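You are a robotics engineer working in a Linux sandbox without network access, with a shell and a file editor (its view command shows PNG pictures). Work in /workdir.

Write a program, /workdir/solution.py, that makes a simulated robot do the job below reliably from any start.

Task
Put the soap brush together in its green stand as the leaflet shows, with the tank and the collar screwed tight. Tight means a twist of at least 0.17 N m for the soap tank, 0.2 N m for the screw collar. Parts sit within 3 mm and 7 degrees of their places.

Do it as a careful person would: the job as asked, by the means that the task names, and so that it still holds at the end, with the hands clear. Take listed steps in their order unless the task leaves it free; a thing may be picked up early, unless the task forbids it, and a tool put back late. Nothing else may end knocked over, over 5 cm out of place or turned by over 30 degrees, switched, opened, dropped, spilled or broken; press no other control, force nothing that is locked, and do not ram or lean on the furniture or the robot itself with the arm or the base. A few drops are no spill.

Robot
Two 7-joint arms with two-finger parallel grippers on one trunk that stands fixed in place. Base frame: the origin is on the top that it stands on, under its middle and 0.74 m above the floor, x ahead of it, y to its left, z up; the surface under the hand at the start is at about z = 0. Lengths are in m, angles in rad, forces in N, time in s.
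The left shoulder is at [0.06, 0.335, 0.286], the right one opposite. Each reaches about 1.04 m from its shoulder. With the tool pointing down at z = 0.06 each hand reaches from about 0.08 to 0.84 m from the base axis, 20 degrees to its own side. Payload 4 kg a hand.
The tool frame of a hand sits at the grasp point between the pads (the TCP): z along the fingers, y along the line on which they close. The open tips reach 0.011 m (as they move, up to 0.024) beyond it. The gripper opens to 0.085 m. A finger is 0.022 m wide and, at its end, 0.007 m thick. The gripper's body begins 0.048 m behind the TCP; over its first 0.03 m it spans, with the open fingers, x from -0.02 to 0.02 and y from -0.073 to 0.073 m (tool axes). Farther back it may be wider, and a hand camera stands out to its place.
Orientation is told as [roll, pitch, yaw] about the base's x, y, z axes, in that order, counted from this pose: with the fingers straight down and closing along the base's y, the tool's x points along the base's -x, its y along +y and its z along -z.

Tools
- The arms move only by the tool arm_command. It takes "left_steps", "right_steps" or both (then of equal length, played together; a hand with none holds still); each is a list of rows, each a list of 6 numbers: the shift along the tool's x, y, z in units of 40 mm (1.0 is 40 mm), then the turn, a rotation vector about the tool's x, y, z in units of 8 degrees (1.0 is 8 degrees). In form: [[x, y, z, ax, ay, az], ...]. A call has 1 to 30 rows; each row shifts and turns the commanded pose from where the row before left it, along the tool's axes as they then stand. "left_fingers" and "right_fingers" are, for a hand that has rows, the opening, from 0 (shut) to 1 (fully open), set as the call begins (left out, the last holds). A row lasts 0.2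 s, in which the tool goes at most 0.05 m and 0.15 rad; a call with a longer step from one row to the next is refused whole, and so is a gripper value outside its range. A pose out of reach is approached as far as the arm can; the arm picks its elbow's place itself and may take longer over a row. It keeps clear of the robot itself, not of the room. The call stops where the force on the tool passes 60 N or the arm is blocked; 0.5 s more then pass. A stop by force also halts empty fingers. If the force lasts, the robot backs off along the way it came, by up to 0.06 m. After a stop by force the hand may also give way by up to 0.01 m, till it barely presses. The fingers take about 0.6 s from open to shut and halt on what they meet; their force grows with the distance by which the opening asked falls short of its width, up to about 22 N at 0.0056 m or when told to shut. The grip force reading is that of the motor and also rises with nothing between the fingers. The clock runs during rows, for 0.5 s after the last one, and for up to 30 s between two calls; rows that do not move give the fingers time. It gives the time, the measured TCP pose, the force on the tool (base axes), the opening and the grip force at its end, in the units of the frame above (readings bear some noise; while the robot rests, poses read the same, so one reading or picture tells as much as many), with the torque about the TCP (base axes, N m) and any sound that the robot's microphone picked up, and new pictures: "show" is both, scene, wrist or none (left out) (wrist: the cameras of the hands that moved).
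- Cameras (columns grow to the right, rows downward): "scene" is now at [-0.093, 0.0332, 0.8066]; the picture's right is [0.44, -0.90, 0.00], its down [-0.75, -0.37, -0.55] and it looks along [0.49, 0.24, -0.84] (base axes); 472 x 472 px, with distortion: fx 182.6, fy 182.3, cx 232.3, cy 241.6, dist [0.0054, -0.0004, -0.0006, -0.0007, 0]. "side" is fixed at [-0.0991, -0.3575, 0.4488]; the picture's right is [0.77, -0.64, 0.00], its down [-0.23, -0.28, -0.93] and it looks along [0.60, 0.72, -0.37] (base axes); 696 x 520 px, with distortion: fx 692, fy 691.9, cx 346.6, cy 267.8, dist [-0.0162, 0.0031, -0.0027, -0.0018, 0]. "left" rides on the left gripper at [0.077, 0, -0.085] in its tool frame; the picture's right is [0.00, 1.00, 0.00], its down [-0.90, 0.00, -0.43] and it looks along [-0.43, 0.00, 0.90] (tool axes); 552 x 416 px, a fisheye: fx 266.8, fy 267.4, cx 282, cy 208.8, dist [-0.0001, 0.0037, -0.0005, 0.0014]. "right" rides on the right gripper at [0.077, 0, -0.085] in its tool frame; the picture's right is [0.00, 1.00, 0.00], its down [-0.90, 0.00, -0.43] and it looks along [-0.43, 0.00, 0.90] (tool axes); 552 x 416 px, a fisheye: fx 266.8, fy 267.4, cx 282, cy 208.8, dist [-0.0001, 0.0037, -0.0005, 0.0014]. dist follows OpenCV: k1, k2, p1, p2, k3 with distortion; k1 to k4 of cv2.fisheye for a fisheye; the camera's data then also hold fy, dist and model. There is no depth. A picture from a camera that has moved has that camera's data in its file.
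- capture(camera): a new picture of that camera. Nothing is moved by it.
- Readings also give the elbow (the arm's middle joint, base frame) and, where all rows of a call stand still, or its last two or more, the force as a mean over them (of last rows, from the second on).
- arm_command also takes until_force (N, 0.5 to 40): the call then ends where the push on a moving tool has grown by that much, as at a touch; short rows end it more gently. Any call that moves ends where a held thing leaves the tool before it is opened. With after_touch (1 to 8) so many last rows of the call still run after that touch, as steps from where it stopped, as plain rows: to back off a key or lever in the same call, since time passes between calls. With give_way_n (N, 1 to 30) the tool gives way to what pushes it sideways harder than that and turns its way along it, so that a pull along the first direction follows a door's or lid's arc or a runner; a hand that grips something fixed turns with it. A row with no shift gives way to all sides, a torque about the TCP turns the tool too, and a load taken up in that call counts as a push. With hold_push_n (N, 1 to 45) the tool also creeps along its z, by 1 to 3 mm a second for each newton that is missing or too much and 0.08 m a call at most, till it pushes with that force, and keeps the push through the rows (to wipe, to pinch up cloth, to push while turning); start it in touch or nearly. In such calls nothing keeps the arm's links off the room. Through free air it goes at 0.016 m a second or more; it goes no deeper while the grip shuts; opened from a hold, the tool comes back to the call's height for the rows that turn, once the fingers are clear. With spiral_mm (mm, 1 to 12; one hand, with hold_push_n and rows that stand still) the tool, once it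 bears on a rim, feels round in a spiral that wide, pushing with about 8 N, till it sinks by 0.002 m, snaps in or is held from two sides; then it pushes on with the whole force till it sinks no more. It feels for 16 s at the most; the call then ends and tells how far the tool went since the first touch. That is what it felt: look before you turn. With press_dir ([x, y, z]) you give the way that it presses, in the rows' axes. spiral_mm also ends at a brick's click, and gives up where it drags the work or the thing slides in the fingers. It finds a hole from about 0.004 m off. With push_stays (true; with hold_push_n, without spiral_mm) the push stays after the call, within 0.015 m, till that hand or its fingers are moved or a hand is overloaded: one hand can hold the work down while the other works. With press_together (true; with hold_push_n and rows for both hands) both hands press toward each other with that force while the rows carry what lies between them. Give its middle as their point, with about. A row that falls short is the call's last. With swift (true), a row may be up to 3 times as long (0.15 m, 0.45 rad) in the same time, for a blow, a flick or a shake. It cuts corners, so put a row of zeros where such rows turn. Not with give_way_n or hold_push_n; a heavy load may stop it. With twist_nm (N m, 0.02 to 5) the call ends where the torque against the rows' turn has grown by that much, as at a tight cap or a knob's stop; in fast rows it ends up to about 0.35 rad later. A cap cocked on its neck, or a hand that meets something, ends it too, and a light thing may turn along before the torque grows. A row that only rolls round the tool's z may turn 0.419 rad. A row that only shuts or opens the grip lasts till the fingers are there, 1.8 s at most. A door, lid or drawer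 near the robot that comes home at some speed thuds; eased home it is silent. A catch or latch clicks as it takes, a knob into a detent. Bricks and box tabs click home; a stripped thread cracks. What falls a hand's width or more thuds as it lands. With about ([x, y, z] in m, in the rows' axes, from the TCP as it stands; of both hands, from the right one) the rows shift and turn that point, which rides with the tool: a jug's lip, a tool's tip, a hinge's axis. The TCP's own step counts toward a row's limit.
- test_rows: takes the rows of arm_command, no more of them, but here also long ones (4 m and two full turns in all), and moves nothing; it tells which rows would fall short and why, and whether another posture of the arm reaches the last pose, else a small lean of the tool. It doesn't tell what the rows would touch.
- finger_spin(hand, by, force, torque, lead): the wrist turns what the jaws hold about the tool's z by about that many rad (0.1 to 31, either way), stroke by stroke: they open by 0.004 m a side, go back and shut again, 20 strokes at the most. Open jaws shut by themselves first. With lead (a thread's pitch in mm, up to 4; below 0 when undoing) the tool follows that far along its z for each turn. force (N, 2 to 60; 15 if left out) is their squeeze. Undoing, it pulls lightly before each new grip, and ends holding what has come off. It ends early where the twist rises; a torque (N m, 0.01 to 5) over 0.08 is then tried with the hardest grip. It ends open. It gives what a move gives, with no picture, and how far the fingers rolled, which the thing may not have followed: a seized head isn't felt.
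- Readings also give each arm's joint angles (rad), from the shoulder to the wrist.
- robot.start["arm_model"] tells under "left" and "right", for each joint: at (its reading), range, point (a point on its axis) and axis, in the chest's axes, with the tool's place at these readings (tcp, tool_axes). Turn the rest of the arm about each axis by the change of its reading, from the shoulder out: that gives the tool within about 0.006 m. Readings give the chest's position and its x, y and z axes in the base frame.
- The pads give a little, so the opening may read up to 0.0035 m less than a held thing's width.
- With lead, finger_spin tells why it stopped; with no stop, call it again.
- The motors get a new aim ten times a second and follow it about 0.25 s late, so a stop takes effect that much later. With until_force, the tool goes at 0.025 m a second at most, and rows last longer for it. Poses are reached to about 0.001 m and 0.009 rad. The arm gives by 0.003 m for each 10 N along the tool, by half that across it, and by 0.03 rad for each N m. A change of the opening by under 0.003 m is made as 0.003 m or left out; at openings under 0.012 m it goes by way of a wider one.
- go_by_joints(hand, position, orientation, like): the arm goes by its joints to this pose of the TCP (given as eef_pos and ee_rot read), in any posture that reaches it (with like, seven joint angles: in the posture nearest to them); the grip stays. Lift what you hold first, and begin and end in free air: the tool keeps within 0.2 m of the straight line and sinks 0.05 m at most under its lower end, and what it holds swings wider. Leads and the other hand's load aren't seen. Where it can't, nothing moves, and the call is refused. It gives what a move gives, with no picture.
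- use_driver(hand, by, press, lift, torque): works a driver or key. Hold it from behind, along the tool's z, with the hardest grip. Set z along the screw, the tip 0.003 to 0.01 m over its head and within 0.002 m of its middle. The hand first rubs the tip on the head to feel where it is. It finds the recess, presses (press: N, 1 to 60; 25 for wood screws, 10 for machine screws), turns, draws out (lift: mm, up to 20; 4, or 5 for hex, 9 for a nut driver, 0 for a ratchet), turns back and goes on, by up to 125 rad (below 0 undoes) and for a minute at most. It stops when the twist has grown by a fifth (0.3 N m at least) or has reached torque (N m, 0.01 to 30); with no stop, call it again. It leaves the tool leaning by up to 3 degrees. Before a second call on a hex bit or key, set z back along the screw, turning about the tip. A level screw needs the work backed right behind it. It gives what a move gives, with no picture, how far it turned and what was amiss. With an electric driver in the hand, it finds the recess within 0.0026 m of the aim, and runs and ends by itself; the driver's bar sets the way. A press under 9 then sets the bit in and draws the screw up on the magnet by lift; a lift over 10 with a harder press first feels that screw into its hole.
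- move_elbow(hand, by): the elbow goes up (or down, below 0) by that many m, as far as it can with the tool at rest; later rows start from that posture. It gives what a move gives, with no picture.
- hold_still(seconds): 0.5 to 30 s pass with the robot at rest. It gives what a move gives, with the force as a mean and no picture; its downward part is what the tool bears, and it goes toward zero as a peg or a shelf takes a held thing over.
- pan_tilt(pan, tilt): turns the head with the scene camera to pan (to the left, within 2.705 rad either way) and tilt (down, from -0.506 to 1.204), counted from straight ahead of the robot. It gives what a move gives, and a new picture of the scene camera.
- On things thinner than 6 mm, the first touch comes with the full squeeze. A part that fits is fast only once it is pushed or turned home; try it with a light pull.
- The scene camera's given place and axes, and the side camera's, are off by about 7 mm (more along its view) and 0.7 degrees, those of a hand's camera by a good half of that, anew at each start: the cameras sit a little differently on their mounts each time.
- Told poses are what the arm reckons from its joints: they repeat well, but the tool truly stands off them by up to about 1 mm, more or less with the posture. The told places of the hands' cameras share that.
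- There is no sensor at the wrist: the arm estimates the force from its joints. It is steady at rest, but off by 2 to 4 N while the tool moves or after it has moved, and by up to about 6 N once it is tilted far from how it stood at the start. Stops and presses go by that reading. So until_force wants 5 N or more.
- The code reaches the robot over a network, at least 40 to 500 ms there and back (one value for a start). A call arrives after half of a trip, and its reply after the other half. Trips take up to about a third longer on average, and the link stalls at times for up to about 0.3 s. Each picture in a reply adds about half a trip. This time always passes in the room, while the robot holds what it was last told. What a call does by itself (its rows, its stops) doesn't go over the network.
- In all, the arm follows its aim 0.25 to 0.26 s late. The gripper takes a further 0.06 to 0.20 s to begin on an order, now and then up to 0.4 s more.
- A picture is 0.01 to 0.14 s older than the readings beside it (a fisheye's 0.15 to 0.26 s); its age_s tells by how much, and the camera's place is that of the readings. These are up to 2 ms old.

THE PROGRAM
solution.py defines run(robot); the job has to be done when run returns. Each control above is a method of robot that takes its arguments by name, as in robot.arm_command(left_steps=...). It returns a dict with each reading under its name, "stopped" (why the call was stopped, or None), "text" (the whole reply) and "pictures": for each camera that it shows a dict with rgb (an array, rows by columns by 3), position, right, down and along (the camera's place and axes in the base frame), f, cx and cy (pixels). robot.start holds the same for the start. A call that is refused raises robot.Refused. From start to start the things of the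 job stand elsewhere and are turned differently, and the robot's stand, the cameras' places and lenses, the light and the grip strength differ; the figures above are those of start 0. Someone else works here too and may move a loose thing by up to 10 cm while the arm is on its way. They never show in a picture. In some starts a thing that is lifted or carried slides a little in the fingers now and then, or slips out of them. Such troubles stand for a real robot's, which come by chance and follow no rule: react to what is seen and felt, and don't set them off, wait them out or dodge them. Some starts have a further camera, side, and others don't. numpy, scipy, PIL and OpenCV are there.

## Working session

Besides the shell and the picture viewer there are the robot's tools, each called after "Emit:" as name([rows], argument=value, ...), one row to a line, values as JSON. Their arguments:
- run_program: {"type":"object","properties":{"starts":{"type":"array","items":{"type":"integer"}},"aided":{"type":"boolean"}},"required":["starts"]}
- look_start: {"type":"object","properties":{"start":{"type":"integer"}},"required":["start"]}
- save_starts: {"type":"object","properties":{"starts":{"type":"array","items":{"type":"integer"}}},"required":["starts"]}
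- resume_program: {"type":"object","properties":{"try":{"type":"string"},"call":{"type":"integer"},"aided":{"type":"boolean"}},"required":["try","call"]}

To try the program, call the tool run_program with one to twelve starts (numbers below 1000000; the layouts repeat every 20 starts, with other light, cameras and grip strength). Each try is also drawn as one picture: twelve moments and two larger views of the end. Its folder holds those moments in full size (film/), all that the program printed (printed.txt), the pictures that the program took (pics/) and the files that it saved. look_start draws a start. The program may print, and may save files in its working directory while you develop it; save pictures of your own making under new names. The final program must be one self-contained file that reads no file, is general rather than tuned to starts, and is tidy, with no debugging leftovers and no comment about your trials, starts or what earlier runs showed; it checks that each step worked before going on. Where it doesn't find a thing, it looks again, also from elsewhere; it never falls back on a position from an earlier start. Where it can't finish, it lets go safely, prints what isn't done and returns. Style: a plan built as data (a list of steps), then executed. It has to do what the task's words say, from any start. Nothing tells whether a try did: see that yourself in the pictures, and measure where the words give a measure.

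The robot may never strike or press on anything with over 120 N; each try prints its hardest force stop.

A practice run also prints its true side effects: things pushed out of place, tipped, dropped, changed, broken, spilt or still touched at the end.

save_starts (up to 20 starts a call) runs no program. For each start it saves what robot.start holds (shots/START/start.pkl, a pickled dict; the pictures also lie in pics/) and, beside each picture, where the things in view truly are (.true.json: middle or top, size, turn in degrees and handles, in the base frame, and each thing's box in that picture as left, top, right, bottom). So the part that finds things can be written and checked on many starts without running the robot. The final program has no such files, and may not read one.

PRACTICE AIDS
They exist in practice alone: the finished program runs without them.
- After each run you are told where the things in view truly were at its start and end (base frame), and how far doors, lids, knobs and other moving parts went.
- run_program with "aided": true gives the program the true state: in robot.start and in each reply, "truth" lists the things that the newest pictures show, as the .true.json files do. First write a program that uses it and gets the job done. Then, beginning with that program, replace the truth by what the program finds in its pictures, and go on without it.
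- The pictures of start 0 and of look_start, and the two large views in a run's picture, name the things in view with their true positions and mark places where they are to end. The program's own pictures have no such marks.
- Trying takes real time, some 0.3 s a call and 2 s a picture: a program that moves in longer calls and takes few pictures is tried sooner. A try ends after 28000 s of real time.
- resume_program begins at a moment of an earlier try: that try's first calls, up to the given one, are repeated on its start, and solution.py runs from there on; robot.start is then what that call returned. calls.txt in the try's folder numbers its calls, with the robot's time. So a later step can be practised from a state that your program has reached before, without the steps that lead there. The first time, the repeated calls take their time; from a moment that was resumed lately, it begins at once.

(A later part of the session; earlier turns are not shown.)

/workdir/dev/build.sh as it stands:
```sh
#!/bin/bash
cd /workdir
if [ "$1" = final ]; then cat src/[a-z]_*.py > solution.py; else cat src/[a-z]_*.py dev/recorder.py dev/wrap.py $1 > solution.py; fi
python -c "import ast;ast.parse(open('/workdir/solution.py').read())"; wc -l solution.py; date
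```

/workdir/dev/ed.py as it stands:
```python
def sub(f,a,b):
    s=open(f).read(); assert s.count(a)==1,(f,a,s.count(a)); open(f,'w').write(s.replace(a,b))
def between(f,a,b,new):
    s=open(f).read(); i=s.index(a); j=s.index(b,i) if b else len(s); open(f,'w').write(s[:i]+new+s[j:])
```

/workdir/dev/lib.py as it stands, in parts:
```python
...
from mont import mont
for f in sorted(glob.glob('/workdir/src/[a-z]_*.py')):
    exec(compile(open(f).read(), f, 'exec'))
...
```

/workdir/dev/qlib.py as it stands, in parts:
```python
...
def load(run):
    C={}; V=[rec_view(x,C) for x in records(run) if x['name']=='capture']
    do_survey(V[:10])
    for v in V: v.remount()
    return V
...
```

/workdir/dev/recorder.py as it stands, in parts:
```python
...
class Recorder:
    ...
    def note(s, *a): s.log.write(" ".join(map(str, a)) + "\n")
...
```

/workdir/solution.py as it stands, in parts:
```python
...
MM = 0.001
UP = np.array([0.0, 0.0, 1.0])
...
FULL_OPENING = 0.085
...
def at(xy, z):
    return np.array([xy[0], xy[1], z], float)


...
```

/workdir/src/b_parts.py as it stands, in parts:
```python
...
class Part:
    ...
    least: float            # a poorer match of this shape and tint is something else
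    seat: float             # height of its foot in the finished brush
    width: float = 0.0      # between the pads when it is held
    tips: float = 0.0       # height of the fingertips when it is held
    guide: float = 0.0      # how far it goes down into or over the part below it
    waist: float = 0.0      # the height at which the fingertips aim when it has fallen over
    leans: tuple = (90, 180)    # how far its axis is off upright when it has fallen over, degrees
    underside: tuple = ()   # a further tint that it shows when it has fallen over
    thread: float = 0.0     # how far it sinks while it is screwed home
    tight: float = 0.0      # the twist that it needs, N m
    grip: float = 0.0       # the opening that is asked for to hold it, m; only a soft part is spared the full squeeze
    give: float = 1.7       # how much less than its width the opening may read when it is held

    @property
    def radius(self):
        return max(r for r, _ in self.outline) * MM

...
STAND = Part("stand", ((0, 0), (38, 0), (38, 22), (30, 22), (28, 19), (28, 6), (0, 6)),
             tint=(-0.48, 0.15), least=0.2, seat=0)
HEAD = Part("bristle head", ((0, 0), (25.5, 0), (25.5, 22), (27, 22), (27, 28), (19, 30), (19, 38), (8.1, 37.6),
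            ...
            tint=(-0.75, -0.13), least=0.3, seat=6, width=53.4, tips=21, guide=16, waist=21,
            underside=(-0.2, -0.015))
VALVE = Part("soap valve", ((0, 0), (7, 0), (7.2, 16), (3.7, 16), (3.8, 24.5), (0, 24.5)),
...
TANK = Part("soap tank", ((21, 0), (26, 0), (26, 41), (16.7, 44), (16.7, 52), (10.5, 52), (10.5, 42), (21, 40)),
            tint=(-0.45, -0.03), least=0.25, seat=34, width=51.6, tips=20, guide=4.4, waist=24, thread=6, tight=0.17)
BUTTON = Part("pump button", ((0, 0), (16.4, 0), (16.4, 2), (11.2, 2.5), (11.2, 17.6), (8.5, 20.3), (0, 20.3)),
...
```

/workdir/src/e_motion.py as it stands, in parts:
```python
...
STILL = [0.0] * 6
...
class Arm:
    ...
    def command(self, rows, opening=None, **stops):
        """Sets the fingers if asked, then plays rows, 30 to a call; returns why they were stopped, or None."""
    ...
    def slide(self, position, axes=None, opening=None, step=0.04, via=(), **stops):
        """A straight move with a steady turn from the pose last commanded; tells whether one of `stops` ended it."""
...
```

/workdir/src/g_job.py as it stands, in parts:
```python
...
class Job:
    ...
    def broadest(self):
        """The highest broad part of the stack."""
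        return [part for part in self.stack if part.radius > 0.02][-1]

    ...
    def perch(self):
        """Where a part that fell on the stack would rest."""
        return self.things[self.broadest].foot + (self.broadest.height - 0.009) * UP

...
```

```bash
cd /workdir && cat > /tmp/e.py <<'EOF'
exec(open('/workdir/dev/ed.py').read())
A,B,C,E,F,M,P,G=['/workdir/src/'+x+'.py' for x in 'a_geometry b_parts c_view d_edges d_find e_motion f_plans g_job'.split()]
sub(B,'''    thread: float = 0.0 ''','''    ledge: float = 0.0      # the height at which a part that falls on it comes to rest
    thread: float = 0.0 ''')
sub(B,'least=0.2, seat=0)','least=0.2, seat=0, ledge=12)')
sub(B,'''            underside=(-0.2, -0.015))''','''            underside=(-0.2, -0.015), ledge=38)''')
sub(B,'''guide=4.4, waist=24, thread=6, tight=0.17)''','''guide=4.4, waist=24, ledge=43,
            thread=6, tight=0.17)''')
sub(G,'(self.broadest.height - 0.009) * UP','self.broadest.ledge * MM * UP')
EOF
python /tmp/e.py
cat > dev/drop.py <<'EOF'

def meddle(R):
    """lets each part fall once near or on the stack, to practise the recovery"""
    rng = np.random.default_rng(int(R.start['left_eef_pos'][0] * 1e4)); seen = set(); check = Job.check_load
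    globals()['CAP'] = 2200
    def check_load(job, arm, view):
        part = arm.load.part
        if part not in seen and rng.random() < 0.6:
            way = at(job.things[STAND].foot - arm.position, 0)
            arm.slide(arm.aim[0] + way * rng.uniform(0, 0.9) + rng.uniform(0, 0.03) * UP)
            R.note('MEDDLE drop', part.name); arm.command([STILL] * 3, FULL_OPENING)
        seen.add(part)
        check(job, arm, view)
    Job.check_load = check_load
EOF
python dev/mock.py dev/rooms.pkl 0 2 11; dev/build.sh dev/drop.py
```

```text
The brush is put together and screwed tight.
0 t=644 calls 254 pics 44 cpu 4 r(0.20)11 l15 r(0.20)12 l14 l17 HOLD-r44/q3=0.0,q5=0.1,s1.1 hops6 l15 hops6 l17 HOLD-r47/q3=0.0,q5=0.1,s1.1
The brush is put together and screwed tight.
2 t=692 calls 289 pics 44 cpu 8 r15 r18 r17 r18 r18 HOLD-l29/q3=0.0,q5=2.6,s0.6 hops6 r16 hops7 r17 HOLD-l29/q3=0.0,q5=2.6,s0.6 hops6 hops6
The brush is put together and screwed tight.
11 t=733 calls 294 pics 44 cpu 7 r15 r17 r16 r17 r17 HOLD-l12/q3=0.0,q5=2.7,s0.6 hops9 r15 hops7 r17 HOLD-l10/q3=0.0,q5=2.7,s0.6 hops11 hops6
1780 solution.py
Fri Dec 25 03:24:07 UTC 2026
```

Emit:
run_program(starts=[116,117,118,119,120,121,122,123], aided=true)

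```text
start 116: the program ran to its end; ended at 2390 s after 1055 calls; force stops 0; side effects: none; picture: runs/039_start116/film.png
truly, at the start (base frame, m): brush stand middle [0.428, 0.189, 0.011], turned -76.0 degrees; bristle head middle [0.276, 0.151, 0.019], turned -173.0 degrees; soap valve middle [0.338, 0.299, 0.013], turned -56.0 degrees; pump spring middle [0.311, 0.094, 0.013], turned -35.0 degrees; pump piston middle [0.391, 0.057, 0.014], turned -125.0 degrees; pump button middle [0.29, 0.031, 0.01], turned 69.0 degrees; soap tank middle [0.217, -0.028, 0.026], turned 97.0 degrees; screw collar middle [0.476, 0.032, 0.007], turned -117.0 degrees; pesto dip middle [0.534, 0.475, 0.024], turned -90.0 degrees; garlic dip middle [0.494, 0.545, 0.024], turned -90.0 degrees; olive slice middle [0.411, 0.51, 0.021], turned -90.0 degrees; caddy divider middle [0.328, -0.193, 0.081], turned 0.0 degrees; serving board middle [0.429, 0.51, 0.005], turned -90.0 degrees; plate hoop middle [0.328, -0.223, 0.052], turned -90.0 degrees; salami slice middle [0.329, 0.51, 0.021], turned -90.0 degrees; leaflet middle [0.632, 0.12, 0.133], turned -90.0 degrees
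truly, at the end (base frame, m): brush stand middle [0.428, 0.189, 0.011], turned -76.0 degrees; bristle head middle [0.429, 0.189, 0.025], turned -169.0 degrees; soap valve middle [0.429, 0.19, 0.048], turned -70.0 degrees; pump spring middle [0.432, 0.194, 0.064], turned 82.0 degrees; pump piston middle [0.435, 0.198, 0.08], turned -108.0 degrees; pump button middle [0.29, 0.031, 0.01], turned 69.0 degrees; soap tank middle [0.344, 0.079, 0.029], turned 133.0 degrees; screw collar middle [0.476, 0.032, 0.007], turned -117.0 degrees; caddy divider middle [0.328, -0.193, 0.081], turned 0.0 degrees; leaflet middle [0.632, 0.12, 0.133], turned -90.0 degrees; plate hoop middle [0.328, -0.223, 0.052], turned -90.0 degrees; drain bung middle [0.226, -0.22, 0.013], turned -90.0 degrees; salami slice middle [0.329, 0.51, 0.021], turned -90.0 degrees; plate hoop middle [0.329, -0.253, 0.052], turned -90.0 degrees; olive slice middle [0.411, 0.51, 0.021], turned -90.0 degrees; garlic dip middle [0.494, 0.545, 0.024], turned -90.0 degrees
41 Setback: the bristle head has slipped out of the fingers.
163 Setback: the bristle head has slid in the fingers.
224 Setback: the pump spring has slipped out of the fingers.
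270 Setback: the pump spring is not where it stood.
312 Setback: the pump spring is not where it stood.
472 Setback: the soap tank has slipped out of the fingers.
742 Setback: the pump spring is nowhere to be seen.
1056 Traceback (most recent call last):
  File "solution.py", line 1764, in run
    try: _run(R)
         ~~~~^^^
  File "solution.py", line 1663, in run
    getattr(job, verb)(part)
    ~~~~~~~~~~~~~~~~~~^^^^^^
  File "solution.py", line 1741, in call
    return f(job, *a)
  File "solution.py", line 1318, in find
    self.seek(part, self.likely_places(views, part) + ([self.perch] if swing else []))
    ~~~~~~~~~^^^^^^^^^^^^^^^^^^^^^^^^^^^^^^^^^^^^^^^^^^^^^^^^^^^^^^^^^^^^^^^^^^^^^^^^^
  File "solution.py", line 1741, in call
    return f(job, *a)
  File "solution.py", line 1373, in seek
    views.append(arm.look())
                 ~~~~~~~~^^
  File "solution.py", line 836, in look
    picture = self.rig.robot.capture(camera=self.hand)["pictures"][self.hand]
              ~~~~~~~~~~~~~~~~~~~~~~^^^^^^^^^^^^^^^^^^
  File "solution.py", line 1710, in call
    if _time.time() - s.t0 > globals().get('CAP', 4000): raise SystemError('wall cap')
                                                         ^^^^^^^^^^^^^^^^^^^^^^^^^^^^^
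SystemError: wall cap

1056 t=2390 wall=2202

start 117: the program ran to its end; ended at 2359 s after 1101 calls; force stops 0; side effects: none; picture: runs/039_start117/film.png
truly, at the start (base frame, m): brush stand middle [0.462, 0.207, 0.011], turned -2.0 degrees; bristle head middle [0.275, 0.308, 0.019], turned 91.0 degrees; soap valve middle [0.329, 0.091, 0.013], turned 39.0 degrees; pump spring middle [0.275, 0.015, 0.013], turned 145.0 degrees; pump piston middle [0.411, 0.077, 0.014], turned 50.0 degrees; pump button middle [0.339, -0.124, 0.01], turned 47.0 degrees; soap tank middle [0.398, -0.01, 0.026], turned -85.0 degrees; screw collar middle [0.483, 0.121, 0.007], turned -79.0 degrees; caddy divider middle [0.328, -0.193, 0.081], turned 0.0 degrees; pesto dip middle [0.534, 0.475, 0.024], turned -90.0 degrees; plate hoop middle [0.328, -0.223, 0.052], turned -90.0 degrees; garlic dip middle [0.494, 0.545, 0.024], turned -90.0 degrees; plate hoop middle [0.328, -0.253, 0.052], turned -90.0 degrees; olive slice middle [0.411, 0.51, 0.021], turned -90.0 degrees; serving board middle [0.429, 0.51, 0.005], turned -90.0 degrees; plate hoop middle [0.328, -0.283, 0.052], turned -90.0 degrees
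truly, at the end (base frame, m): brush stand middle [0.464, 0.213, 0.011], turned -3.0 degrees; bristle head middle [0.464, 0.212, 0.025], turned 71.0 degrees; soap valve middle [0.462, 0.212, 0.048], turned 55.0 degrees; pump spring middle [0.455, 0.211, 0.064], turned -97.0 degrees; pump piston middle [0.446, 0.21, 0.078], turned 83.0 degrees; pump button middle [0.339, -0.124, 0.01], turned 47.0 degrees; soap tank middle [0.446, 0.21, 0.064], turned -61.0 degrees; screw collar middle [0.483, 0.121, 0.007], turned -79.0 degrees; caddy divider middle [0.328, -0.193, 0.081], turned 0.0 degrees; plate hoop middle [0.328, -0.223, 0.052], turned -90.0 degrees; plate hoop middle [0.328, -0.253, 0.052], turned -90.0 degrees; plate hoop middle [0.328, -0.283, 0.052], turned -90.0 degrees; plate hoop middle [0.328, -0.313, 0.052], turned -90.0 degrees; plate hoop middle [0.328, -0.343, 0.052], turned -90.0 degrees; hoop holder middle [0.328, -0.283, 0.026], turned -90.0 degrees; plate hoop middle [0.328, -0.373, 0.052], turned -90.0 degrees
46 Setback: the bristle head has slipped out of the fingers.
204 Setback: the pump spring has slipped out of the fingers.
250 Setback: the pump spring is not where it stood.
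347 Setback: the pump piston has slipped out of the fingers.
403 Setback: the fingers met something on their way to the pump piston.
502 Setback: the soap tank has slipped out of the fingers.
942 Setback: the soap valve is nowhere to be seen.
1102 Traceback (most recent call last):
  File "solution.py", line 1764, in run
    try: _run(R)
         ~~~~^^^
  File "solution.py", line 1663, in run
    getattr(job, verb)(part)
    ~~~~~~~~~~~~~~~~~~^^^^^^
  File "solution.py", line 1741, in call
    return f(job, *a)
  File "solution.py", line 1315, in find
    views += self.survey(swing) if swing else []
             ~~~~~~~~~~~^^^^^^^
  File "solution.py", line 1339, in survey
    arms[hand].go(position, tool_axes(heading))
    ~~~~~~~~~~~~~^^^^^^^^^^^^^^^^^^^^^^^^^^^^^^
  File "solution.py", line 976, in go
    self.travel(postures[0])
    ~~~~~~~~~~~^^^^^^^^^^^^^
  File "solution.py", line 966, in travel
    self.hop(leg[1])
    ~~~~~~~~^^^^^^^^
  File "solution.py", line 950, in hop
    self.rig.readings = self.rig.robot.go_by_joints(
                        ~~~~~~~~~~~~~~~~~~~~~~~~~~~^
        hand=self.hand, position=tcp.tolist(), orientation=angles_from_axes(axes).tolist(), like=posture.tolist())
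        ^^^^^^^^^^^^^^^^^^^^^^^^^^^^^^^^^^^^^^^^^^^^^^^^^^^^^^^^^^^^^^^^^^^^^^^^^^^^^^^^^^^^^^^^^^^^^^^^^^^^^^^^^^
  File "solution.py", line 1710, in call
    if _time.time() - s.t0 > globals().get('CAP', 4000): raise SystemError('wall cap')
                                                         ^^^^^^^^^^^^^^^^^^^^^^^^^^^^^
SystemError: wall cap

1102 t=2359 wall=2201

start 118: the program ran to its end; ended at 1048 s after 559 calls; force stops 0; side effects: none; picture: runs/039_start118/film.png
truly, at the start (base frame, m): brush stand middle [0.119, 0.077, 0.011], turned 180.0 degrees; bristle head middle [0.453, 0.317, 0.019], turned -66.0 degrees; soap valve middle [0.309, 0.189, 0.013], turned 85.0 degrees; pump spring middle [0.427, 0.191, 0.013], turned 118.0 degrees; pump piston middle [0.294, -0.034, 0.014], turned 89.0 degrees; pump button middle [0.41, 0.019, 0.01], turned -78.0 degrees; soap tank middle [0.299, 0.063, 0.026], turned 176.0 degrees; screw collar middle [0.318, 0.244, 0.007], turned -89.0 degrees; pesto dip middle [0.534, 0.475, 0.024], turned -90.0 degrees; garlic dip middle [0.494, 0.545, 0.024], turned -90.0 degrees; olive slice middle [0.411, 0.51, 0.021], turned -90.0 degrees; serving board middle [0.429, 0.51, 0.005], turned -90.0 degrees; salami slice middle [0.329, 0.51, 0.021], turned -90.0 degrees; caddy divider middle [0.328, -0.193, 0.081], turned 0.0 degrees; leaflet middle [0.62, 0.057, 0.133], turned -87.0 degrees; plate hoop middle [0.328, -0.223, 0.052], turned -90.0 degrees
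truly, at the end (base frame, m): brush stand middle [0.119, 0.078, 0.011], turned 179.0 degrees; bristle head middle [0.118, 0.079, 0.025], turned -141.0 degrees; soap valve middle [0.118, 0.08, 0.047], turned 63.0 degrees; pump spring middle [0.118, 0.08, 0.063], turned 143.0 degrees; pump piston middle [0.118, 0.08, 0.08], turned 3.0 degrees; pump button middle [0.118, 0.08, 0.096], turned -66.0 degrees; soap tank middle [0.118, 0.079, 0.06], turned -155.0 degrees; screw collar middle [0.118, 0.079, 0.086], turned -168.0 degrees; plate hoop middle [0.328, -0.373, 0.052], turned -90.0 degrees; plate hoop middle [0.328, -0.343, 0.052], turned -90.0 degrees; plate hoop middle [0.328, -0.313, 0.052], turned -90.0 degrees; plate hoop middle [0.328, -0.283, 0.052], turned -90.0 degrees; salami slice middle [0.329, 0.51, 0.021], turned -90.0 degrees; drainer base middle [0.373, -0.575, 0.016], turned -90.0 degrees; olive slice middle [0.411, 0.51, 0.021], turned -90.0 degrees; long rail middle [0.226, -0.41, 0.005], turned -90.0 degrees
74 Setback: the pump spring has slid in the fingers.
122 Setback: the pump piston has slipped out of the fingers.
309 Setback: the pump button has slipped out of the fingers.
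405 Setback: the left hand fell short of its aim (stopped in row 2 (left hand): the held thing left the tool; the commanded pose is now the measured one).
559 The brush is put together and screwed tight.
559 t=1048 wall=1452

start 119: the program ran to its end; ended at 1163 s after 642 calls; force stops 0; side effects: none; picture: runs/039_start119/film.png
truly, at the start (base frame, m): brush stand middle [0.285, 0.287, 0.011], turned -47.0 degrees; bristle head middle [0.339, -0.02, 0.019], turned 76.0 degrees; soap valve middle [0.482, 0.168, 0.013], turned 7.0 degrees; pump spring middle [0.482, 0.036, 0.013], turned 110.0 degrees; pump piston middle [0.354, 0.145, 0.014], turned 39.0 degrees; pump button middle [0.417, 0.249, 0.01], turned -18.0 degrees; soap tank middle [0.283, 0.158, 0.026], turned 16.0 degrees; screw collar middle [0.433, 0.093, 0.007], turned -88.0 degrees; garlic dip middle [0.494, 0.545, 0.024], turned -90.0 degrees; caddy divider middle [0.328, -0.193, 0.081], turned 0.0 degrees; leaflet middle [0.637, 0.11, 0.133], turned -90.0 degrees; olive slice middle [0.411, 0.51, 0.021], turned -90.0 degrees; serving board middle [0.429, 0.51, 0.005], turned -90.0 degrees; salami slice middle [0.329, 0.51, 0.021], turned -90.0 degrees; pesto dip middle [0.534, 0.475, 0.024], turned -90.0 degrees; plate hoop middle [0.328, -0.223, 0.052], turned -90.0 degrees
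truly, at the end (base frame, m): brush stand middle [0.286, 0.289, 0.011], turned -47.0 degrees; bristle head middle [0.286, 0.29, 0.025], turned 96.0 degrees; soap valve middle [0.286, 0.29, 0.047], turned 106.0 degrees; pump spring middle [0.286, 0.29, 0.063], turned 119.0 degrees; pump piston middle [0.286, 0.29, 0.08], turned -18.0 degrees; pump button middle [0.286, 0.29, 0.096], turned -12.0 degrees; soap tank middle [0.286, 0.29, 0.06], turned 6.0 degrees; screw collar middle [0.286, 0.29, 0.086], turned -69.0 degrees; plate hoop middle [0.328, -0.373, 0.052], turned -90.0 degrees; plate hoop middle [0.328, -0.343, 0.052], turned -90.0 degrees; plate hoop middle [0.328, -0.313, 0.052], turned -90.0 degrees; plate hoop middle [0.328, -0.283, 0.052], turned -90.0 degrees; salami slice middle [0.329, 0.51, 0.021], turned -90.0 degrees; drainer base middle [0.373, -0.575, 0.016], turned -90.0 degrees; olive slice middle [0.411, 0.51, 0.021], turned -90.0 degrees; plate hoop middle [0.328, -0.253, 0.052], turned -90.0 degrees
58 Setback: the soap valve has slipped out of the fingers.
176 Setback: the pump piston has slipped out of the fingers.
373 Setback: the fingers did not close on the pump button.
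424 Setback: the pump button has slid in the fingers.
470 Setback: the screw collar has slipped out of the fingers.
642 The brush is put together and screwed tight.
642 t=1163 wall=1495

start 120: the program ran to its end; ended at 2114 s after 835 calls; force stops 0; side effects: none; picture: runs/039_start120/film.png
truly, at the start (base frame, m): brush stand middle [0.35, 0.363, 0.011], turned 145.0 degrees; bristle head middle [0.213, 0.323, 0.019], turned 25.0 degrees; soap valve middle [0.331, 0.054, 0.013], turned -149.0 degrees; pump spring middle [0.197, 0.191, 0.013], turned 69.0 degrees; pump piston middle [0.44, 0.313, 0.014], turned -111.0 degrees; pump button middle [0.383, 0.204, 0.01], turned 48.0 degrees; soap tank middle [0.409, 0.106, 0.026], turned -127.0 degrees; screw collar middle [0.305, 0.244, 0.007], turned -36.0 degrees; caddy divider middle [0.328, -0.143, 0.081], turned 0.0 degrees; plate hoop middle [0.328, -0.173, 0.052], turned -90.0 degrees; salami slice middle [0.329, 0.56, 0.021], turned -90.0 degrees; olive slice middle [0.411, 0.56, 0.021], turned -90.0 degrees; plate hoop middle [0.328, -0.203, 0.052], turned -90.0 degrees; serving board middle [0.429, 0.56, 0.005], turned -90.0 degrees; plate hoop middle [0.328, -0.233, 0.052], turned -90.0 degrees; garlic dip middle [0.494, 0.595, 0.024], turned -90.0 degrees
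truly, at the end (base frame, m): brush stand middle [0.35, 0.363, 0.011], turned 145.0 degrees; bristle head middle [0.277, 0.48, 0.019], turned 37.0 degrees; soap valve middle [0.331, 0.054, 0.013], turned -149.0 degrees; pump spring middle [0.197, 0.191, 0.013], turned 69.0 degrees; pump piston middle [0.44, 0.313, 0.014], turned -111.0 degrees; pump button middle [0.383, 0.204, 0.01], turned 48.0 degrees; soap tank middle [0.409, 0.106, 0.026], turned -127.0 degrees; screw collar middle [0.305, 0.244, 0.007], turned -36.0 degrees; plate hoop middle [0.328, -0.323, 0.052], turned -90.0 degrees; salami slice middle [0.329, 0.56, 0.021], turned -90.0 degrees; plate hoop middle [0.328, -0.293, 0.052], turned -90.0 degrees; drainer base middle [0.373, -0.525, 0.016], turned -90.0 degrees; olive slice middle [0.411, 0.56, 0.021], turned -90.0 degrees; plate hoop middle [0.328, -0.263, 0.052], turned -90.0 degrees; serving board middle [0.429, 0.56, 0.005], turned -90.0 degrees; garlic dip middle [0.494, 0.595, 0.024], turned -90.0 degrees
36 Setback: the bristle head is not where it stood.
107 Setback: the bristle head has slipped out of the fingers.
295 Setback: the bristle head is nowhere to be seen.
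474 Setback: the bristle head is nowhere to be seen.
651 Setback: the bristle head is nowhere to be seen.
831 Setback: the bristle head is nowhere to be seen.
835 Not done: fit the bristle head, fit the soap valve, fit the pump spring, fit the pump piston, fit the soap tank, screw the soap tank, fit the pump button, fit the screw collar, screw the screw collar.
835 t=2114 wall=1844

start 121: the program ran to its end; ended at 2456 s after 1055 calls; force stops 0; side effects: none; picture: runs/039_start121/film.png
truly, at the start (base frame, m): brush stand middle [0.356, 0.03, 0.011], turned 89.0 degrees; bristle head middle [0.363, 0.286, 0.019], turned 152.0 degrees; soap valve middle [0.434, 0.127, 0.013], turned -74.0 degrees; pump spring middle [0.233, 0.137, 0.013], turned -22.0 degrees; pump piston middle [0.391, 0.127, 0.014], turned 34.0 degrees; pump button middle [0.264, 0.062, 0.01], turned -56.0 degrees; soap tank middle [0.199, -0.014, 0.026], turned 46.0 degrees; screw collar middle [0.397, -0.071, 0.007], turned -70.0 degrees; caddy divider middle [0.328, -0.193, 0.081], turned 0.0 degrees; plate hoop middle [0.328, -0.223, 0.052], turned -90.0 degrees; plate hoop middle [0.328, -0.253, 0.052], turned -90.0 degrees; plate hoop middle [0.328, -0.283, 0.052], turned -90.0 degrees; pesto dip middle [0.534, 0.475, 0.024], turned -90.0 degrees; plate hoop middle [0.328, -0.313, 0.052], turned -90.0 degrees; short rail middle [0.458, -0.285, 0.005], turned -90.0 degrees; leaflet middle [0.611, 0.09, 0.133], turned -89.0 degrees
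truly, at the end (base frame, m): brush stand middle [0.356, 0.03, 0.011], turned 89.0 degrees; bristle head middle [0.356, 0.029, 0.025], turned 121.0 degrees; soap valve middle [0.391, 0.028, 0.035], turned -79.0 degrees; pump spring middle [0.233, 0.137, 0.013], turned -22.0 degrees; pump piston middle [0.391, 0.127, 0.014], turned 34.0 degrees; pump button middle [0.264, 0.062, 0.01], turned -56.0 degrees; soap tank middle [0.199, -0.014, 0.026], turned 46.0 degrees; screw collar middle [0.397, -0.071, 0.007], turned -70.0 degrees; leaflet middle [0.611, 0.09, 0.133], turned -89.0 degrees; caddy divider middle [0.328, -0.193, 0.081], turned 0.0 degrees; plate hoop middle [0.328, -0.223, 0.052], turned -90.0 degrees; plate hoop middle [0.328, -0.253, 0.052], turned -90.0 degrees; plate hoop middle [0.328, -0.373, 0.052], turned -90.0 degrees; drain bung middle [0.226, -0.22, 0.013], turned -90.0 degrees; plate hoop middle [0.328, -0.343, 0.052], turned -90.0 degrees; plate hoop middle [0.328, -0.283, 0.052], turned -90.0 degrees
52 Setback: the soap valve is not where it stood.
110 Setback: the soap valve has slipped out of the fingers.
283 Setback: the fingers did not close on the soap valve.
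405 Setback: the fingers did not close on the soap valve.
519 Setback: the fingers did not close on the soap valve.
677 Setback: the soap valve is nowhere to be seen.
792 Setback: the fingers did not close on the soap valve.
915 Setback: the fingers did not close on the soap valve.
1056 Traceback (most recent call last):
  File "solution.py", line 1764, in run
    try: _run(R)
         ~~~~^^^
  File "solution.py", line 1663, in run
    getattr(job, verb)(part)
    ~~~~~~~~~~~~~~~~~~^^^^^^
  File "solution.py", line 1741, in call
    return f(job, *a)
  File "solution.py", line 1318, in find
    self.seek(part, self.likely_places(views, part) + ([self.perch] if swing else []))
    ~~~~~~~~~^^^^^^^^^^^^^^^^^^^^^^^^^^^^^^^^^^^^^^^^^^^^^^^^^^^^^^^^^^^^^^^^^^^^^^^^^
  File "solution.py", line 1741, in call
    return f(job, *a)
  File "solution.py", line 1373, in seek
    views.append(arm.look())
                 ~~~~~~~~^^
  File "solution.py", line 836, in look
    picture = self.rig.robot.capture(camera=self.hand)["pictures"][self.hand]
              ~~~~~~~~~~~~~~~~~~~~~~^^^^^^^^^^^^^^^^^^
  File "solution.py", line 1710, in call
    if _time.time() - s.t0 > globals().get('CAP', 4000): raise SystemError('wall cap')
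                                                         ^^^^^^^^^^^^^^^^^^^^^^^^^^^^^
SystemError: wall cap

1056 t=2456 wall=2202

start 122: the program ran to its end; ended at 2411 s after 1061 calls; force stops 0; side effects: none; picture: runs/039_start122/film.png
truly, at the start (base frame, m): brush stand middle [0.22, 0.286, 0.011], turned 130.0 degrees; bristle head middle [0.313, 0.113, 0.019], turned 70.0 degrees; soap valve middle [0.326, 0.222, 0.013], turned 168.0 degrees; pump spring middle [0.458, 0.253, 0.013], turned 158.0 degrees; pump piston middle [0.358, 0.029, 0.014], turned 142.0 degrees; pump button middle [0.228, 0.046, 0.01], turned 50.0 degrees; soap tank middle [0.418, 0.144, 0.026], turned -173.0 degrees; screw collar middle [0.245, -0.106, 0.007], turned -90.0 degrees; garlic dip middle [0.494, 0.545, 0.024], turned -90.0 degrees; olive slice middle [0.411, 0.51, 0.021], turned -90.0 degrees; serving board middle [0.429, 0.51, 0.005], turned -90.0 degrees; pesto dip middle [0.534, 0.475, 0.024], turned -90.0 degrees; salami slice middle [0.329, 0.51, 0.021], turned -90.0 degrees; caddy divider middle [0.328, -0.193, 0.081], turned 0.0 degrees; leaflet middle [0.633, 0.115, 0.133], turned -90.0 degrees; plate hoop middle [0.328, -0.223, 0.052], turned -90.0 degrees
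truly, at the end (base frame, m): brush stand middle [0.22, 0.288, 0.011], turned 129.0 degrees; bristle head middle [0.221, 0.288, 0.025], turned 93.0 degrees; soap valve middle [0.22, 0.286, 0.048], turned -179.0 degrees; pump spring middle [0.214, 0.282, 0.064], turned 87.0 degrees; pump piston middle [0.207, 0.275, 0.079], turned -178.0 degrees; pump button middle [0.228, 0.046, 0.01], turned 50.0 degrees; soap tank middle [0.335, 0.402, 0.026], turned 141.0 degrees; screw collar middle [0.245, -0.106, 0.007], turned -90.0 degrees; caddy divider middle [0.328, -0.193, 0.081], turned 0.0 degrees; plate hoop middle [0.328, -0.223, 0.052], turned -90.0 degrees; plate hoop middle [0.328, -0.253, 0.052], turned -90.0 degrees; plate hoop middle [0.328, -0.283, 0.052], turned -90.0 degrees; plate hoop middle [0.328, -0.313, 0.052], turned -90.0 degrees; plate hoop middle [0.328, -0.343, 0.052], turned -90.0 degrees; hoop holder middle [0.328, -0.283, 0.026], turned -90.0 degrees; plate hoop middle [0.328, -0.373, 0.052], turned -90.0 degrees
42 Setback: the bristle head has slid in the fingers.
88 Setback: the soap valve has slipped out of the fingers.
173 Setback: the pump spring has slipped out of the fingers.
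291 Setback: the pump piston has slipped out of the fingers.
372 Setback: the soap tank has slipped out of the fingers.
777 Setback: the soap valve is nowhere to be seen.
1062 Traceback (most recent call last):
  File "solution.py", line 1764, in run
    try: _run(R)
         ~~~~^^^
  File "solution.py", line 1663, in run
    getattr(job, verb)(part)
    ~~~~~~~~~~~~~~~~~~^^^^^^
  File "solution.py", line 1741, in call
    return f(job, *a)
  File "solution.py", line 1318, in find
    self.seek(part, self.likely_places(views, part) + ([self.perch] if swing else []))
    ~~~~~~~~~^^^^^^^^^^^^^^^^^^^^^^^^^^^^^^^^^^^^^^^^^^^^^^^^^^^^^^^^^^^^^^^^^^^^^^^^^
  File "solution.py", line 1741, in call
    return f(job, *a)
  File "solution.py", line 1372, in seek
    arm.go(*pose)
    ~~~~~~^^^^^^^
  File "solution.py", line 976, in go
    self.travel(postures[0])
    ~~~~~~~~~~~^^^^^^^^^^^^^
  File "solution.py", line 966, in travel
    self.hop(leg[1])
    ~~~~~~~~^^^^^^^^
  File "solution.py", line 950, in hop
    self.rig.readings = self.rig.robot.go_by_joints(
                        ~~~~~~~~~~~~~~~~~~~~~~~~~~~^
        hand=self.hand, position=tcp.tolist(), orientation=angles_from_axes(axes).tolist(), like=posture.tolist())
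        ^^^^^^^^^^^^^^^^^^^^^^^^^^^^^^^^^^^^^^^^^^^^^^^^^^^^^^^^^^^^^^^^^^^^^^^^^^^^^^^^^^^^^^^^^^^^^^^^^^^^^^^^^^
  File "solution.py", line 1710, in call
    if _time.time() - s.t0 > globals().get('CAP', 4000): raise SystemError('wall cap')
                                                         ^^^^^^^^^^^^^^^^^^^^^^^^^^^^^
SystemError: wall cap

1062 t=2411 wall=2201

start 123: the program ran to its end; ended at 1205 s after 564 calls; force stops 0; side effects: none; picture: runs/039_start123/film.png
truly, at the start (base frame, m): brush stand middle [0.364, 0.137, 0.011], turned 129.0 degrees; bristle head middle [0.482, 0.302, 0.019], turned 69.0 degrees; soap valve middle [0.367, 0.303, 0.013], turned -83.0 degrees; pump spring middle [0.269, 0.08, 0.013], turned -114.0 degrees; pump piston middle [0.243, 0.19, 0.014], turned -60.0 degrees; pump button middle [0.443, -0.129, 0.01], turned -62.0 degrees; soap tank middle [0.271, 0.006, 0.026], turned 73.0 degrees; screw collar middle [0.491, 0.196, 0.007], turned 78.0 degrees; caddy divider middle [0.328, -0.193, 0.081], turned 0.0 degrees; plate hoop middle [0.328, -0.223, 0.052], turned -90.0 degrees; olive slice middle [0.411, 0.51, 0.021], turned -90.0 degrees; salami slice middle [0.329, 0.51, 0.021], turned -90.0 degrees; plate hoop middle [0.328, -0.253, 0.052], turned -90.0 degrees; serving board middle [0.429, 0.51, 0.005], turned -90.0 degrees; garlic dip middle [0.494, 0.545, 0.024], turned -90.0 degrees; pesto dip middle [0.534, 0.475, 0.024], turned -90.0 degrees
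truly, at the end (base frame, m): brush stand middle [0.365, 0.137, 0.011], turned 129.0 degrees; bristle head middle [0.366, 0.138, 0.025], turned 38.0 degrees; soap valve middle [0.366, 0.138, 0.047], turned -116.0 degrees; pump spring middle [0.367, 0.139, 0.063], turned -98.0 degrees; pump piston middle [0.366, 0.138, 0.08], turned -73.0 degrees; pump button middle [0.366, 0.138, 0.096], turned -6.0 degrees; soap tank middle [0.366, 0.138, 0.06], turned 74.0 degrees; screw collar middle [0.366, 0.138, 0.086], turned -158.0 degrees; plate hoop middle [0.328, -0.373, 0.052], turned -90.0 degrees; plate hoop middle [0.328, -0.343, 0.052], turned -90.0 degrees; plate hoop middle [0.328, -0.313, 0.052], turned -90.0 degrees; plate hoop middle [0.328, -0.283, 0.052], turned -90.0 degrees; drainer base middle [0.373, -0.575, 0.016], turned -90.0 degrees; salami slice middle [0.329, 0.51, 0.021], turned -90.0 degrees; long rail middle [0.226, -0.41, 0.005], turned -90.0 degrees; plate hoop middle [0.328, -0.253, 0.052], turned -90.0 degrees
54 Setback: the soap valve has slipped out of the fingers.
317 Setback: the pump button has slipped out of the fingers.
386 Setback: the screw collar has slipped out of the fingers.
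564 The brush is put together and screwed tight.
564 t=1205 wall=1439
```

```bash
cd /workdir; cat /tmp/drops.py; for r in runs/03[0-9]_* runs/02[6-9]_*; do grep -H "left the tool" $r/log.txt 2>/dev/null | grep -v PRINT | cut -c1-250; done
```

```text
import re,glob,sys
for f in sorted(sum([glob.glob(f'/workdir/runs/{p}*/log.txt') for p in sys.argv[1:]],[])):
    L=open(f).read().split('\n'); tag=''; last={}
    for i,l in enumerate(L):
        if l.startswith('==') and len(l.split())>2: tag=l[3:]
        if 'left the tool' in l and not l.startswith('PRINT') and not ' arm l 1 ' in l and not ' arm r 1 ' in l:
            name=(tag.split() or ["x"])[-1]; end=None
            for m in L[i:i+14]:
                x=re.findall(name+r'\(([-\d,.]+)\)',m)
                if x: end=x[-1]
                if m.startswith('== pick'): break
            m=re.search(r'(\S+) (\S+) (\S+) r \S+ \S+ \S+ F',l)
            print(f.split('/')[-2],l.split()[0],l.split()[2],tag,'tcp',m and m.groups(),'->',end,'stand',last.get('stand'))
        for n,x in re.findall(r'(\w+)\(([-\d,.]+)\)',l): last[n]=x
runs/030_start42/log.txt:200 t374 arm r 2 fingers=0.218 227.0 46.0 31.7 r -0.002 0.001 -2.091 F 0.8 -0.6 1.1 Tz -0.03 w 0.0204 5.4 q3 -0.01 STOP in row 2 (right hand): the held thing left the tool  button(228,46,10,49,0)
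runs/030_start48/log.txt:91 t150 go_ r 0  320.0 331.2 123.5 r 0.002 0.352 -1.995 F -1.8 -2.3 0.5 Tz 0.0 w 0.0 19.5 q3 -0.012 STOP (right hand): the held thing left the tool  piston(249,198,14,96,0)
runs/030_start51/log.txt:84 t138 go_ r 0  272.2 243.3 124.2 r 0.0 0.009 0.403 F -3.1 1.4 2.1 Tz -0.1 w 0.0 30.7 q3 0.031 STOP (right hand): the held thing left the tool  piston(247,343,15,-72,8)
runs/030_start54/log.txt:223 t441 go_ r 0  226.3 -68.1 108.0 r 0.002 -0.004 -1.796 F -0.7 -0.3 -0.1 Tz 0.23 w 0.0 24.5 q3 -0.058 STOP (right hand): the held thing left the tool  collar(224,-78,7,156,0)
runs/030_start57/log.txt:103 t171 go_ l 0  344.8 60.9 116.0 r -0.002 0.0 -2.426 F 0.6 0.2 -0.9 Tz -0.02 w 0.0 17.8 q3 0.0 STOP (left hand): the held thing left the tool  spring(460,146,7,128,93)
runs/032_start46/log.txt:169 t308 go_ r 0  321.3 84.8 78.5 r 0.009 1.241 2.887 F 2.1 0.1 0.9 Tz 0.04 w 0.0 21.8 q3 0.03 STOP (right hand): the held thing left the tool  collar(265,97,7,131,180)
runs/032_start46/log.txt:FAILED the right arm was stopped (right hand): the held thing left the tool; the commanded pose is now the measured one
runs/033_start66/log.txt:214 t502 arm r 2 fingers=0.218 401.5 55.8 29.4 r 0.0 -0.33 -1.832 F 4.0 -1.2 0.3 Tz -0.08 w 0.0203 5.0 q3 -0.028 STOP in row 2 (right hand): the held thing left the tool  button(400,48,10,111,1)
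runs/033_start66/log.txt:215 t503 arm r 2  401.4 55.4 105.2 r 0.002 -0.325 -1.833 F 2.5 -0.8 0.7 Tz -0.12 w 0.0187 0.0 q3 -0.037 STOP in row 2 (right hand): the held thing left the tool  button(401,64,10,112,0)
runs/034_start76/log.txt:610 t1169 arm r 2 fingers=0.218 380.0 69.9 30.8 r 0.0 -0.002 -2.621 F -0.1 -0.9 0.3 Tz 0.08 w 0.0215 0.9 q3 -0.012 STOP in row 2 (right hand): the held thing left the tool  button(380,70,10,-116,0)
runs/035_start82/log.txt:69 t121 arm r 16  336.8 274.8 119.8 r 0.0 -0.002 -2.233 F -2.4 -0.2 0.2 Tz 0.0 w 0.0 31.8 q3 -0.016 STOP in row 7 (right hand): the held thing left the tool  spring(363,275,13,163,0)
runs/036_start91/log.txt:317 t710 arm r 2  265.2 99.6 95.8 r 0.0 -0.349 -2.232 F -2.7 1.7 0.4 Tz 0.12 w 0.0 27.9 q3 -0.002 STOP in row 2 (right hand): the held thing left the tool  tank(255,91,27,-143,178)
runs/037_start105/log.txt:135 t233 arm r 23  335.3 215.2 136.5 r -0.014 -0.216 0.335 F 0.5 0.3 -0.2 Tz 0.12 w 0.0 20.3 q3 -0.082 STOP in row 14 (right hand): the held thing left the tool ['heard: thud'] piston(444,268,9,100,98)
runs/038_start103/log.txt:268 t500 arm l 15  479.7 5.9 129.3 r -0.007 -0.002 0.084 F -2.5 0.9 0.5 Tz -0.16 w 0.0184 0.0 q3 0.028 STOP in row 5 (left hand): the held thing left the tool  button(486,-20,10,-53,0)
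runs/038_start107/log.txt:52 t82 arm l 16  292.7 184.2 110.5 r -0.005 0.0 1.969 F 0.4 -0.2 -1.3 Tz -0.04 w 0.0 18.0 q3 -0.164 STOP in row 7 (left hand): the held thing left the tool  valve(301,207,13,-164,0)
runs/038_start107/log.txt:237 t412 arm l 13  289.7 -3.4 148.7 r -0.009 -0.002 0.913 F -0.5 0.9 0.0 Tz 0.0 w 0.0 11.8 q3 -0.113 STOP in row 8 (left hand): the held thing left the tool  tank(407,-161,33,-121,75)
runs/038_start107/log.txt:522 t995 arm l 12  349.5 40.1 101.2 r 0.002 0.004 -2.356 F -0.9 -1.9 0.4 Tz -0.07 w 0.0364 2.4 q3 0.073 STOP in row 12 (left hand): the held thing left the tool  tank(485,-37,30,-88,159)
runs/038_start107/log.txt:614 t1193 arm l 2  411.3 95.0 116.3 r 0.002 0.0 0.785 F 0.1 -0.7 -0.2 Tz 0.04 w 0.0368 2.4 q3 -0.063 STOP in row 2 (left hand): the held thing left the tool  tank(442,134,30,170,169)
runs/038_start107/log.txt:615 t1193 arm l 1  411.5 95.1 116.3 r 0.0 0.0 0.785 F 0.0 -0.5 -0.3 Tz 0.04 w 0.0 12.7 q3 -0.063 STOP in row 1 (left hand): the held thing left the tool  tank(448,131,30,174,160)
runs/038_start108/log.txt:108 t215 go_ r 0  157.0 184.7 249.5 r 0.04 0.359 -2.114 F 2.4 0.0 -2.4 Tz 0.47 w 0.0 25.4 q3 -0.005 STOP (right hand): the held thing left the tool ['heard: thud'] head(163,213,28,-77,170)
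runs/038_start109/log.txt:36 t66 arm l 14  402.7 243.2 103.1 r 0.004 0.007 2.648 F -0.4 -1.2 -0.6 Tz -0.07 w 0.0203 2.4 q3 0.066 STOP in row 9 (left hand): the held thing left the tool  head(506,275,28,6,93) button(403,188,10,-45,0)
runs/038_start109/log.txt:122 t266 go_ l 0  256.6 215.5 87.6 r -0.546 0.83 0.749 F 0.8 -1.7 -0.8 Tz -0.15 w 0.0 29.1 q3 0.089 STOP (left hand): the held thing left the tool  head(377,220,21,-88,176) button(408,185,10,-44,0)
runs/038_start109/log.txt:269 t580 arm l 15  381.0 302.7 110.3 r 0.002 0.003 -2.931 F 0.0 -1.3 -1.2 Tz -0.03 w 0.0 26.0 q3 0.178 STOP in row 15 (left hand): the held thing left the tool  valve(284,342,17,50,38)
runs/038_start113/log.txt:34 t66 arm l 2  359.7 256.6 116.7 r 0.0 0.0 1.829 F 0.6 0.5 1.0 Tz -0.12 w 0.0284 3.1 q3 -0.024 STOP in row 2 (left hand): the held thing left the tool  head(417,241,28,154,103)
runs/038_start113/log.txt:262 t475 arm l 18  402.2 5.5 118.9 r 0.005 0.001 -3.0 F -1.6 -0.3 1.4 Tz 0.05 w 0.0188 0.0 q3 0.017 STOP in row 4 (left hand): the held thing left the tool ['heard: thud'] button(381,-31,10,147,0)
runs/038_start115/log.txt:60 t110 arm r 2  454.4 179.7 110.1 r 0.002 -0.002 -2.095 F 0.1 -0.5 -1.9 Tz 0.06 w 0.0 23.0 q3 -0.033 STOP in row 2 (right hand): the held thing left the tool  valve(440,178,7,-76,90)
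runs/039_start118/log.txt:405 t758 arm l 2  379.1 158.8 107.9 r 0.0 0.003 3.14 F 0.8 -0.4 0.8 Tz -0.01 w 0.0185 0.0 q3 -0.017 STOP in row 2 (left hand): the held thing left the tool  button(379,160,10,-14,0)
runs/039_start118/log.txt:456 t853 arm l 2 fingers=0.218 378.1 160.0 32.7 r 0.003 -0.002 2.621 F 0.4 1.5 2.3 Tz -0.03 w 0.02 4.9 q3 0.002 STOP in row 2 (left hand): the held thing left the tool  button(378,160,10,-15,0)
runs/039_start123/log.txt:311 t672 arm r 2 fingers=0.218 443.5 -128.3 33.2 r 0.002 0.0 -2.094 F -0.4 -0.5 0.9 Tz 0.07 w 0.0212 6.2 q3 -0.002 STOP in row 2 (right hand): the held thing left the tool  button(444,-129,10,-63,0)
runs/026_start1/log.txt:226 t400 go_ l 0  729.3 25.1 455.2 r 1.239 0.677 -1.78 F -6.9 -4.7 0.6 Tz 0.21 w 0.0516 2.5 q3 -0.044 STOP (left hand): the held thing left the tool ['stops so far: 1, the hardest at 69 N'] 
```

```bash
cd /workdir && grep -n "PRINT\|MEDDLE\|judge_fallen\|search_near\|# sight\|== seek\|head(" runs/039_start120/log.txt | cut -c1-220 | sed -n 1,70p
```

```text
2:1 t3 go_ l 0  330.4 360.1 319.8 r 0.002 0.002 -1.244 F -0.1 -0.1 -0.8 Tz -0.02 w 0.0852 0.1 q3 0.016   stand(350,363,11,145,0) head(213,323,19,25,0) valve(331,54,13,-149,0) spring(197,191,13,69,0) piston(440,313,14,-11
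28:  # sight stand[0.8 0.  0. ] head[ 0.8 -0.3  0. ] tank[0.5 0.2 0. ] button[0.1 0.  0.2] collar[0.6 0.2 0. ] valve[ 0.2  0.9 -0.7] spring[ 0.8 -0.1  0. ] piston[ 0.  -0.  -0.2]
40:35 t81 arm r 3 fingers=0.934 213.8 318.9 70.4 r 0.002 0.199 -1.309 F 0.0 0.5 -0.2 Tz -0.02 w 0.0792 0.1 q3 -0.038   head(172,274,19,29,0)
41:36 PIC right pick bristle head wall 77 head(164,264,19,29,0)
42:PRINT Setback: the bristle head is not where it stood.
88:  # sight stand[ 0.5 -0.1  0. ] tank[0.1 0.2 0. ] button[0.2 0.1 0.2] collar[0.7 0.5 0. ] valve[ 0.1  1.  -0.7] spring[-0.5 -1.4  0. ] piston[ 0.1  0.7 -0.2]
89:== seek bristle head
108:  # judge_fallen bristle head [-0.5  0.4  0. ] l0 h0 0.56
109:  # judge_fallen bristle head [-84.9  52.3   0. ] l180 h-6 0.10
110:  # search_near [-0.5  0.4  0. ] l0 h0
126:103 t233 arm r 2  166.9 258.2 115.8 r -0.002 -0.351 2.098 F -0.3 0.1 0.0 Tz 0.07 w 0.054 35.8 q3 -0.007   head(164,264,94,29,0)
128:104 t237 arm r 16  334.4 391.1 91.5 r 0.002 -0.354 2.091 F -2.4 1.5 0.7 Tz 0.18 w 0.054 43.9 q3 0.059   head(331,397,70,28,1)
129:105 PIC right insert bristle head wall 219 head(331,397,70,28,0)
130:106 t239 arm r 1  334.9 390.2 116.9 r 0.0 -0.354 2.093 F -1.9 0.7 -2.1 Tz -0.1 w 0.054 43.4 q3 0.063   head(332,396,95,28,0)
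131:MEDDLE drop bristle head
132:107 t241 arm r 4 fingers=1 334.8 390.2 117.2 r 0.002 -0.346 2.091 F -2.4 2.0 -2.9 Tz -0.21 w 0.0852 0.2 q3 0.066   head(277,480,19,37,180)
133:PRINT Setback: the bristle head has slipped out of the fingers.
184:  # sight stand[ 0.5 -0.2  0. ] tank[-0.1  0.3  0. ] button[ 0.3 -0.1  0.2] collar[0.7 0.3 0. ] valve[-0.   0.8 -0.7] spring[-0.5 -0.7  0. ] piston[-0.1  0.3 -0.2]
185:== seek bristle head
205:  # judge_fallen bristle head [-141.9  126.4    0. ] l180 h-3 0.07
206:  # judge_fallen bristle head [-144.   123.8    0. ] l180 h-2 0.04
207:  # judge_fallen bristle head [-151.9  202.     8. ] l90 h180 0.06
208:  # judge_fallen bristle head [-64.2 216.    0. ] l180 h-3 0.14
209:  # search_near None
216:  # judge_fallen bristle head [-90.7 123.7   8. ] l90 h173 0.04
217:  # judge_fallen bristle head [0.1 0.  0. ] l180 h-8 0.32
218:  # judge_fallen bristle head [-93.2 124.7   0. ] l180 h-8 0.04
219:  # judge_fallen bristle head [ 47.6 157.9   0. ] l180 h-8 0.06
220:  # search_near None
247:  # sight stand[ 0.5 -0.2  0. ] tank[0.3 0.4 0. ] button[0.2 0.  0.2] collar[0.5 0.6 0. ] valve[ 0.1  0.8 -0.7] spring[-0.5 -0.7  0. ] piston[-0.8  0.4 -0.2]
248:== seek bristle head
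254:  # judge_fallen bristle head [-50.9 -61.3   8. ] l90 h90 0.03
255:  # judge_fallen bristle head [-4.5 35.2  8. ] l90 h178 0.09
256:  # judge_fallen bristle head [-28.  -10.8   8. ] l90 h8 0.08
257:  # judge_fallen bristle head [ -1.9 -12.3   8. ] l90 h97 0.09
258:  # search_near None
282:  # judge_fallen bristle head [ 47.1 164.    8. ] l90 h105 0.06
283:  # judge_fallen bristle head [-0.3  0.6  0. ] l180 h-3 0.36
284:  # judge_fallen bristle head [-90.7 129.9   0. ] l180 h-6 0.03
285:  # judge_fallen bristle head [ -8.8 -11.    8. ] l90 h-107 0.13
286:  # search_near None
293:  # judge_fallen bristle head [ 13.1 -14.2  20. ] l90 h137 0.15
294:  # judge_fallen bristle head [  31.6 -223.6   12. ] l180 h-8 0.16
295:  # judge_fallen bristle head [141.6 -29.3  12. ] l180 h3 0.12
296:  # judge_fallen bristle head [104.5 -29.2  12. ] l180 h-2 0.15
297:  # search_near None
325:  # sight stand[ 0.5 -0.2  0. ] tank[0.4 0.5 0. ] button[ 0.2 -0.1  0.2] collar[0.5 0.6 0. ] valve[ 0.2  0.8 -0.7] spring[ 0.8 -0.2  0. ] piston[-0.8  0.1 -0.2]
326:== seek bristle head
349:  # judge_fallen bristle head [0.4 0.3 0. ] l180 h3 0.33
350:  # judge_fallen bristle head [-68.3 -21.6   0. ] l180 h-8 0.12
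351:  # judge_fallen bristle head [-80.2  28.9   8. ] l90 h-83 0.02
352:  # judge_fallen bristle head [-73.8  40.8   8. ] l90 h93 0.05
353:  # search_near None
360:  # judge_fallen bristle head [-0.3  0.3  0. ] l180 h6 0.33
361:  # judge_fallen bristle head [-7.6 67.3  0. ] l180 h3 0.08
362:  # judge_fallen bristle head [-93.8  93.5   8. ] l90 h-163 0.02
363:  # judge_fallen bristle head [-57.7  93.9   0. ] l180 h-8 0.06
364:  # search_near None
372:  # judge_fallen bristle head [ 15.6 -21.   12. ] l180 h-2 0.23
373:  # judge_fallen bristle head [  74.5 -117.    12. ] l180 h-8 0.33
374:  # judge_fallen bristle head [  74.5 -117.1   12. ] l180 h-8 0.33
375:  # judge_fallen bristle head [ 82.7 -38.   20. ] l90 h90 0.12
376:  # search_near None
377:PRINT Setback: the bristle head is nowhere to be seen.
423:  # sight stand[ 0.7 -0.2  0. ] tank[0.  0.3 0. ] button[ 0.3 -0.1  0.2] collar[0.6 0.6 0. ] valve[ 0.2  1.1 -0.7] spring[0.8 1.6 0. ] piston[-0.1  0.3 -0.2]
424:== seek bristle head
432:  # judge_fallen bristle head [-200.8  100.     8. ] l90 h-9 0.02
433:  # judge_fallen bristle head [-137.7  209.5    0. ] l180 h-2 0.10
434:  # judge_fallen bristle head [-128.5  192.     8. ] l90 h-88 0.07
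435:  # judge_fallen bristle head [-124.2  191.5    8. ] l90 h-84 0.07
```

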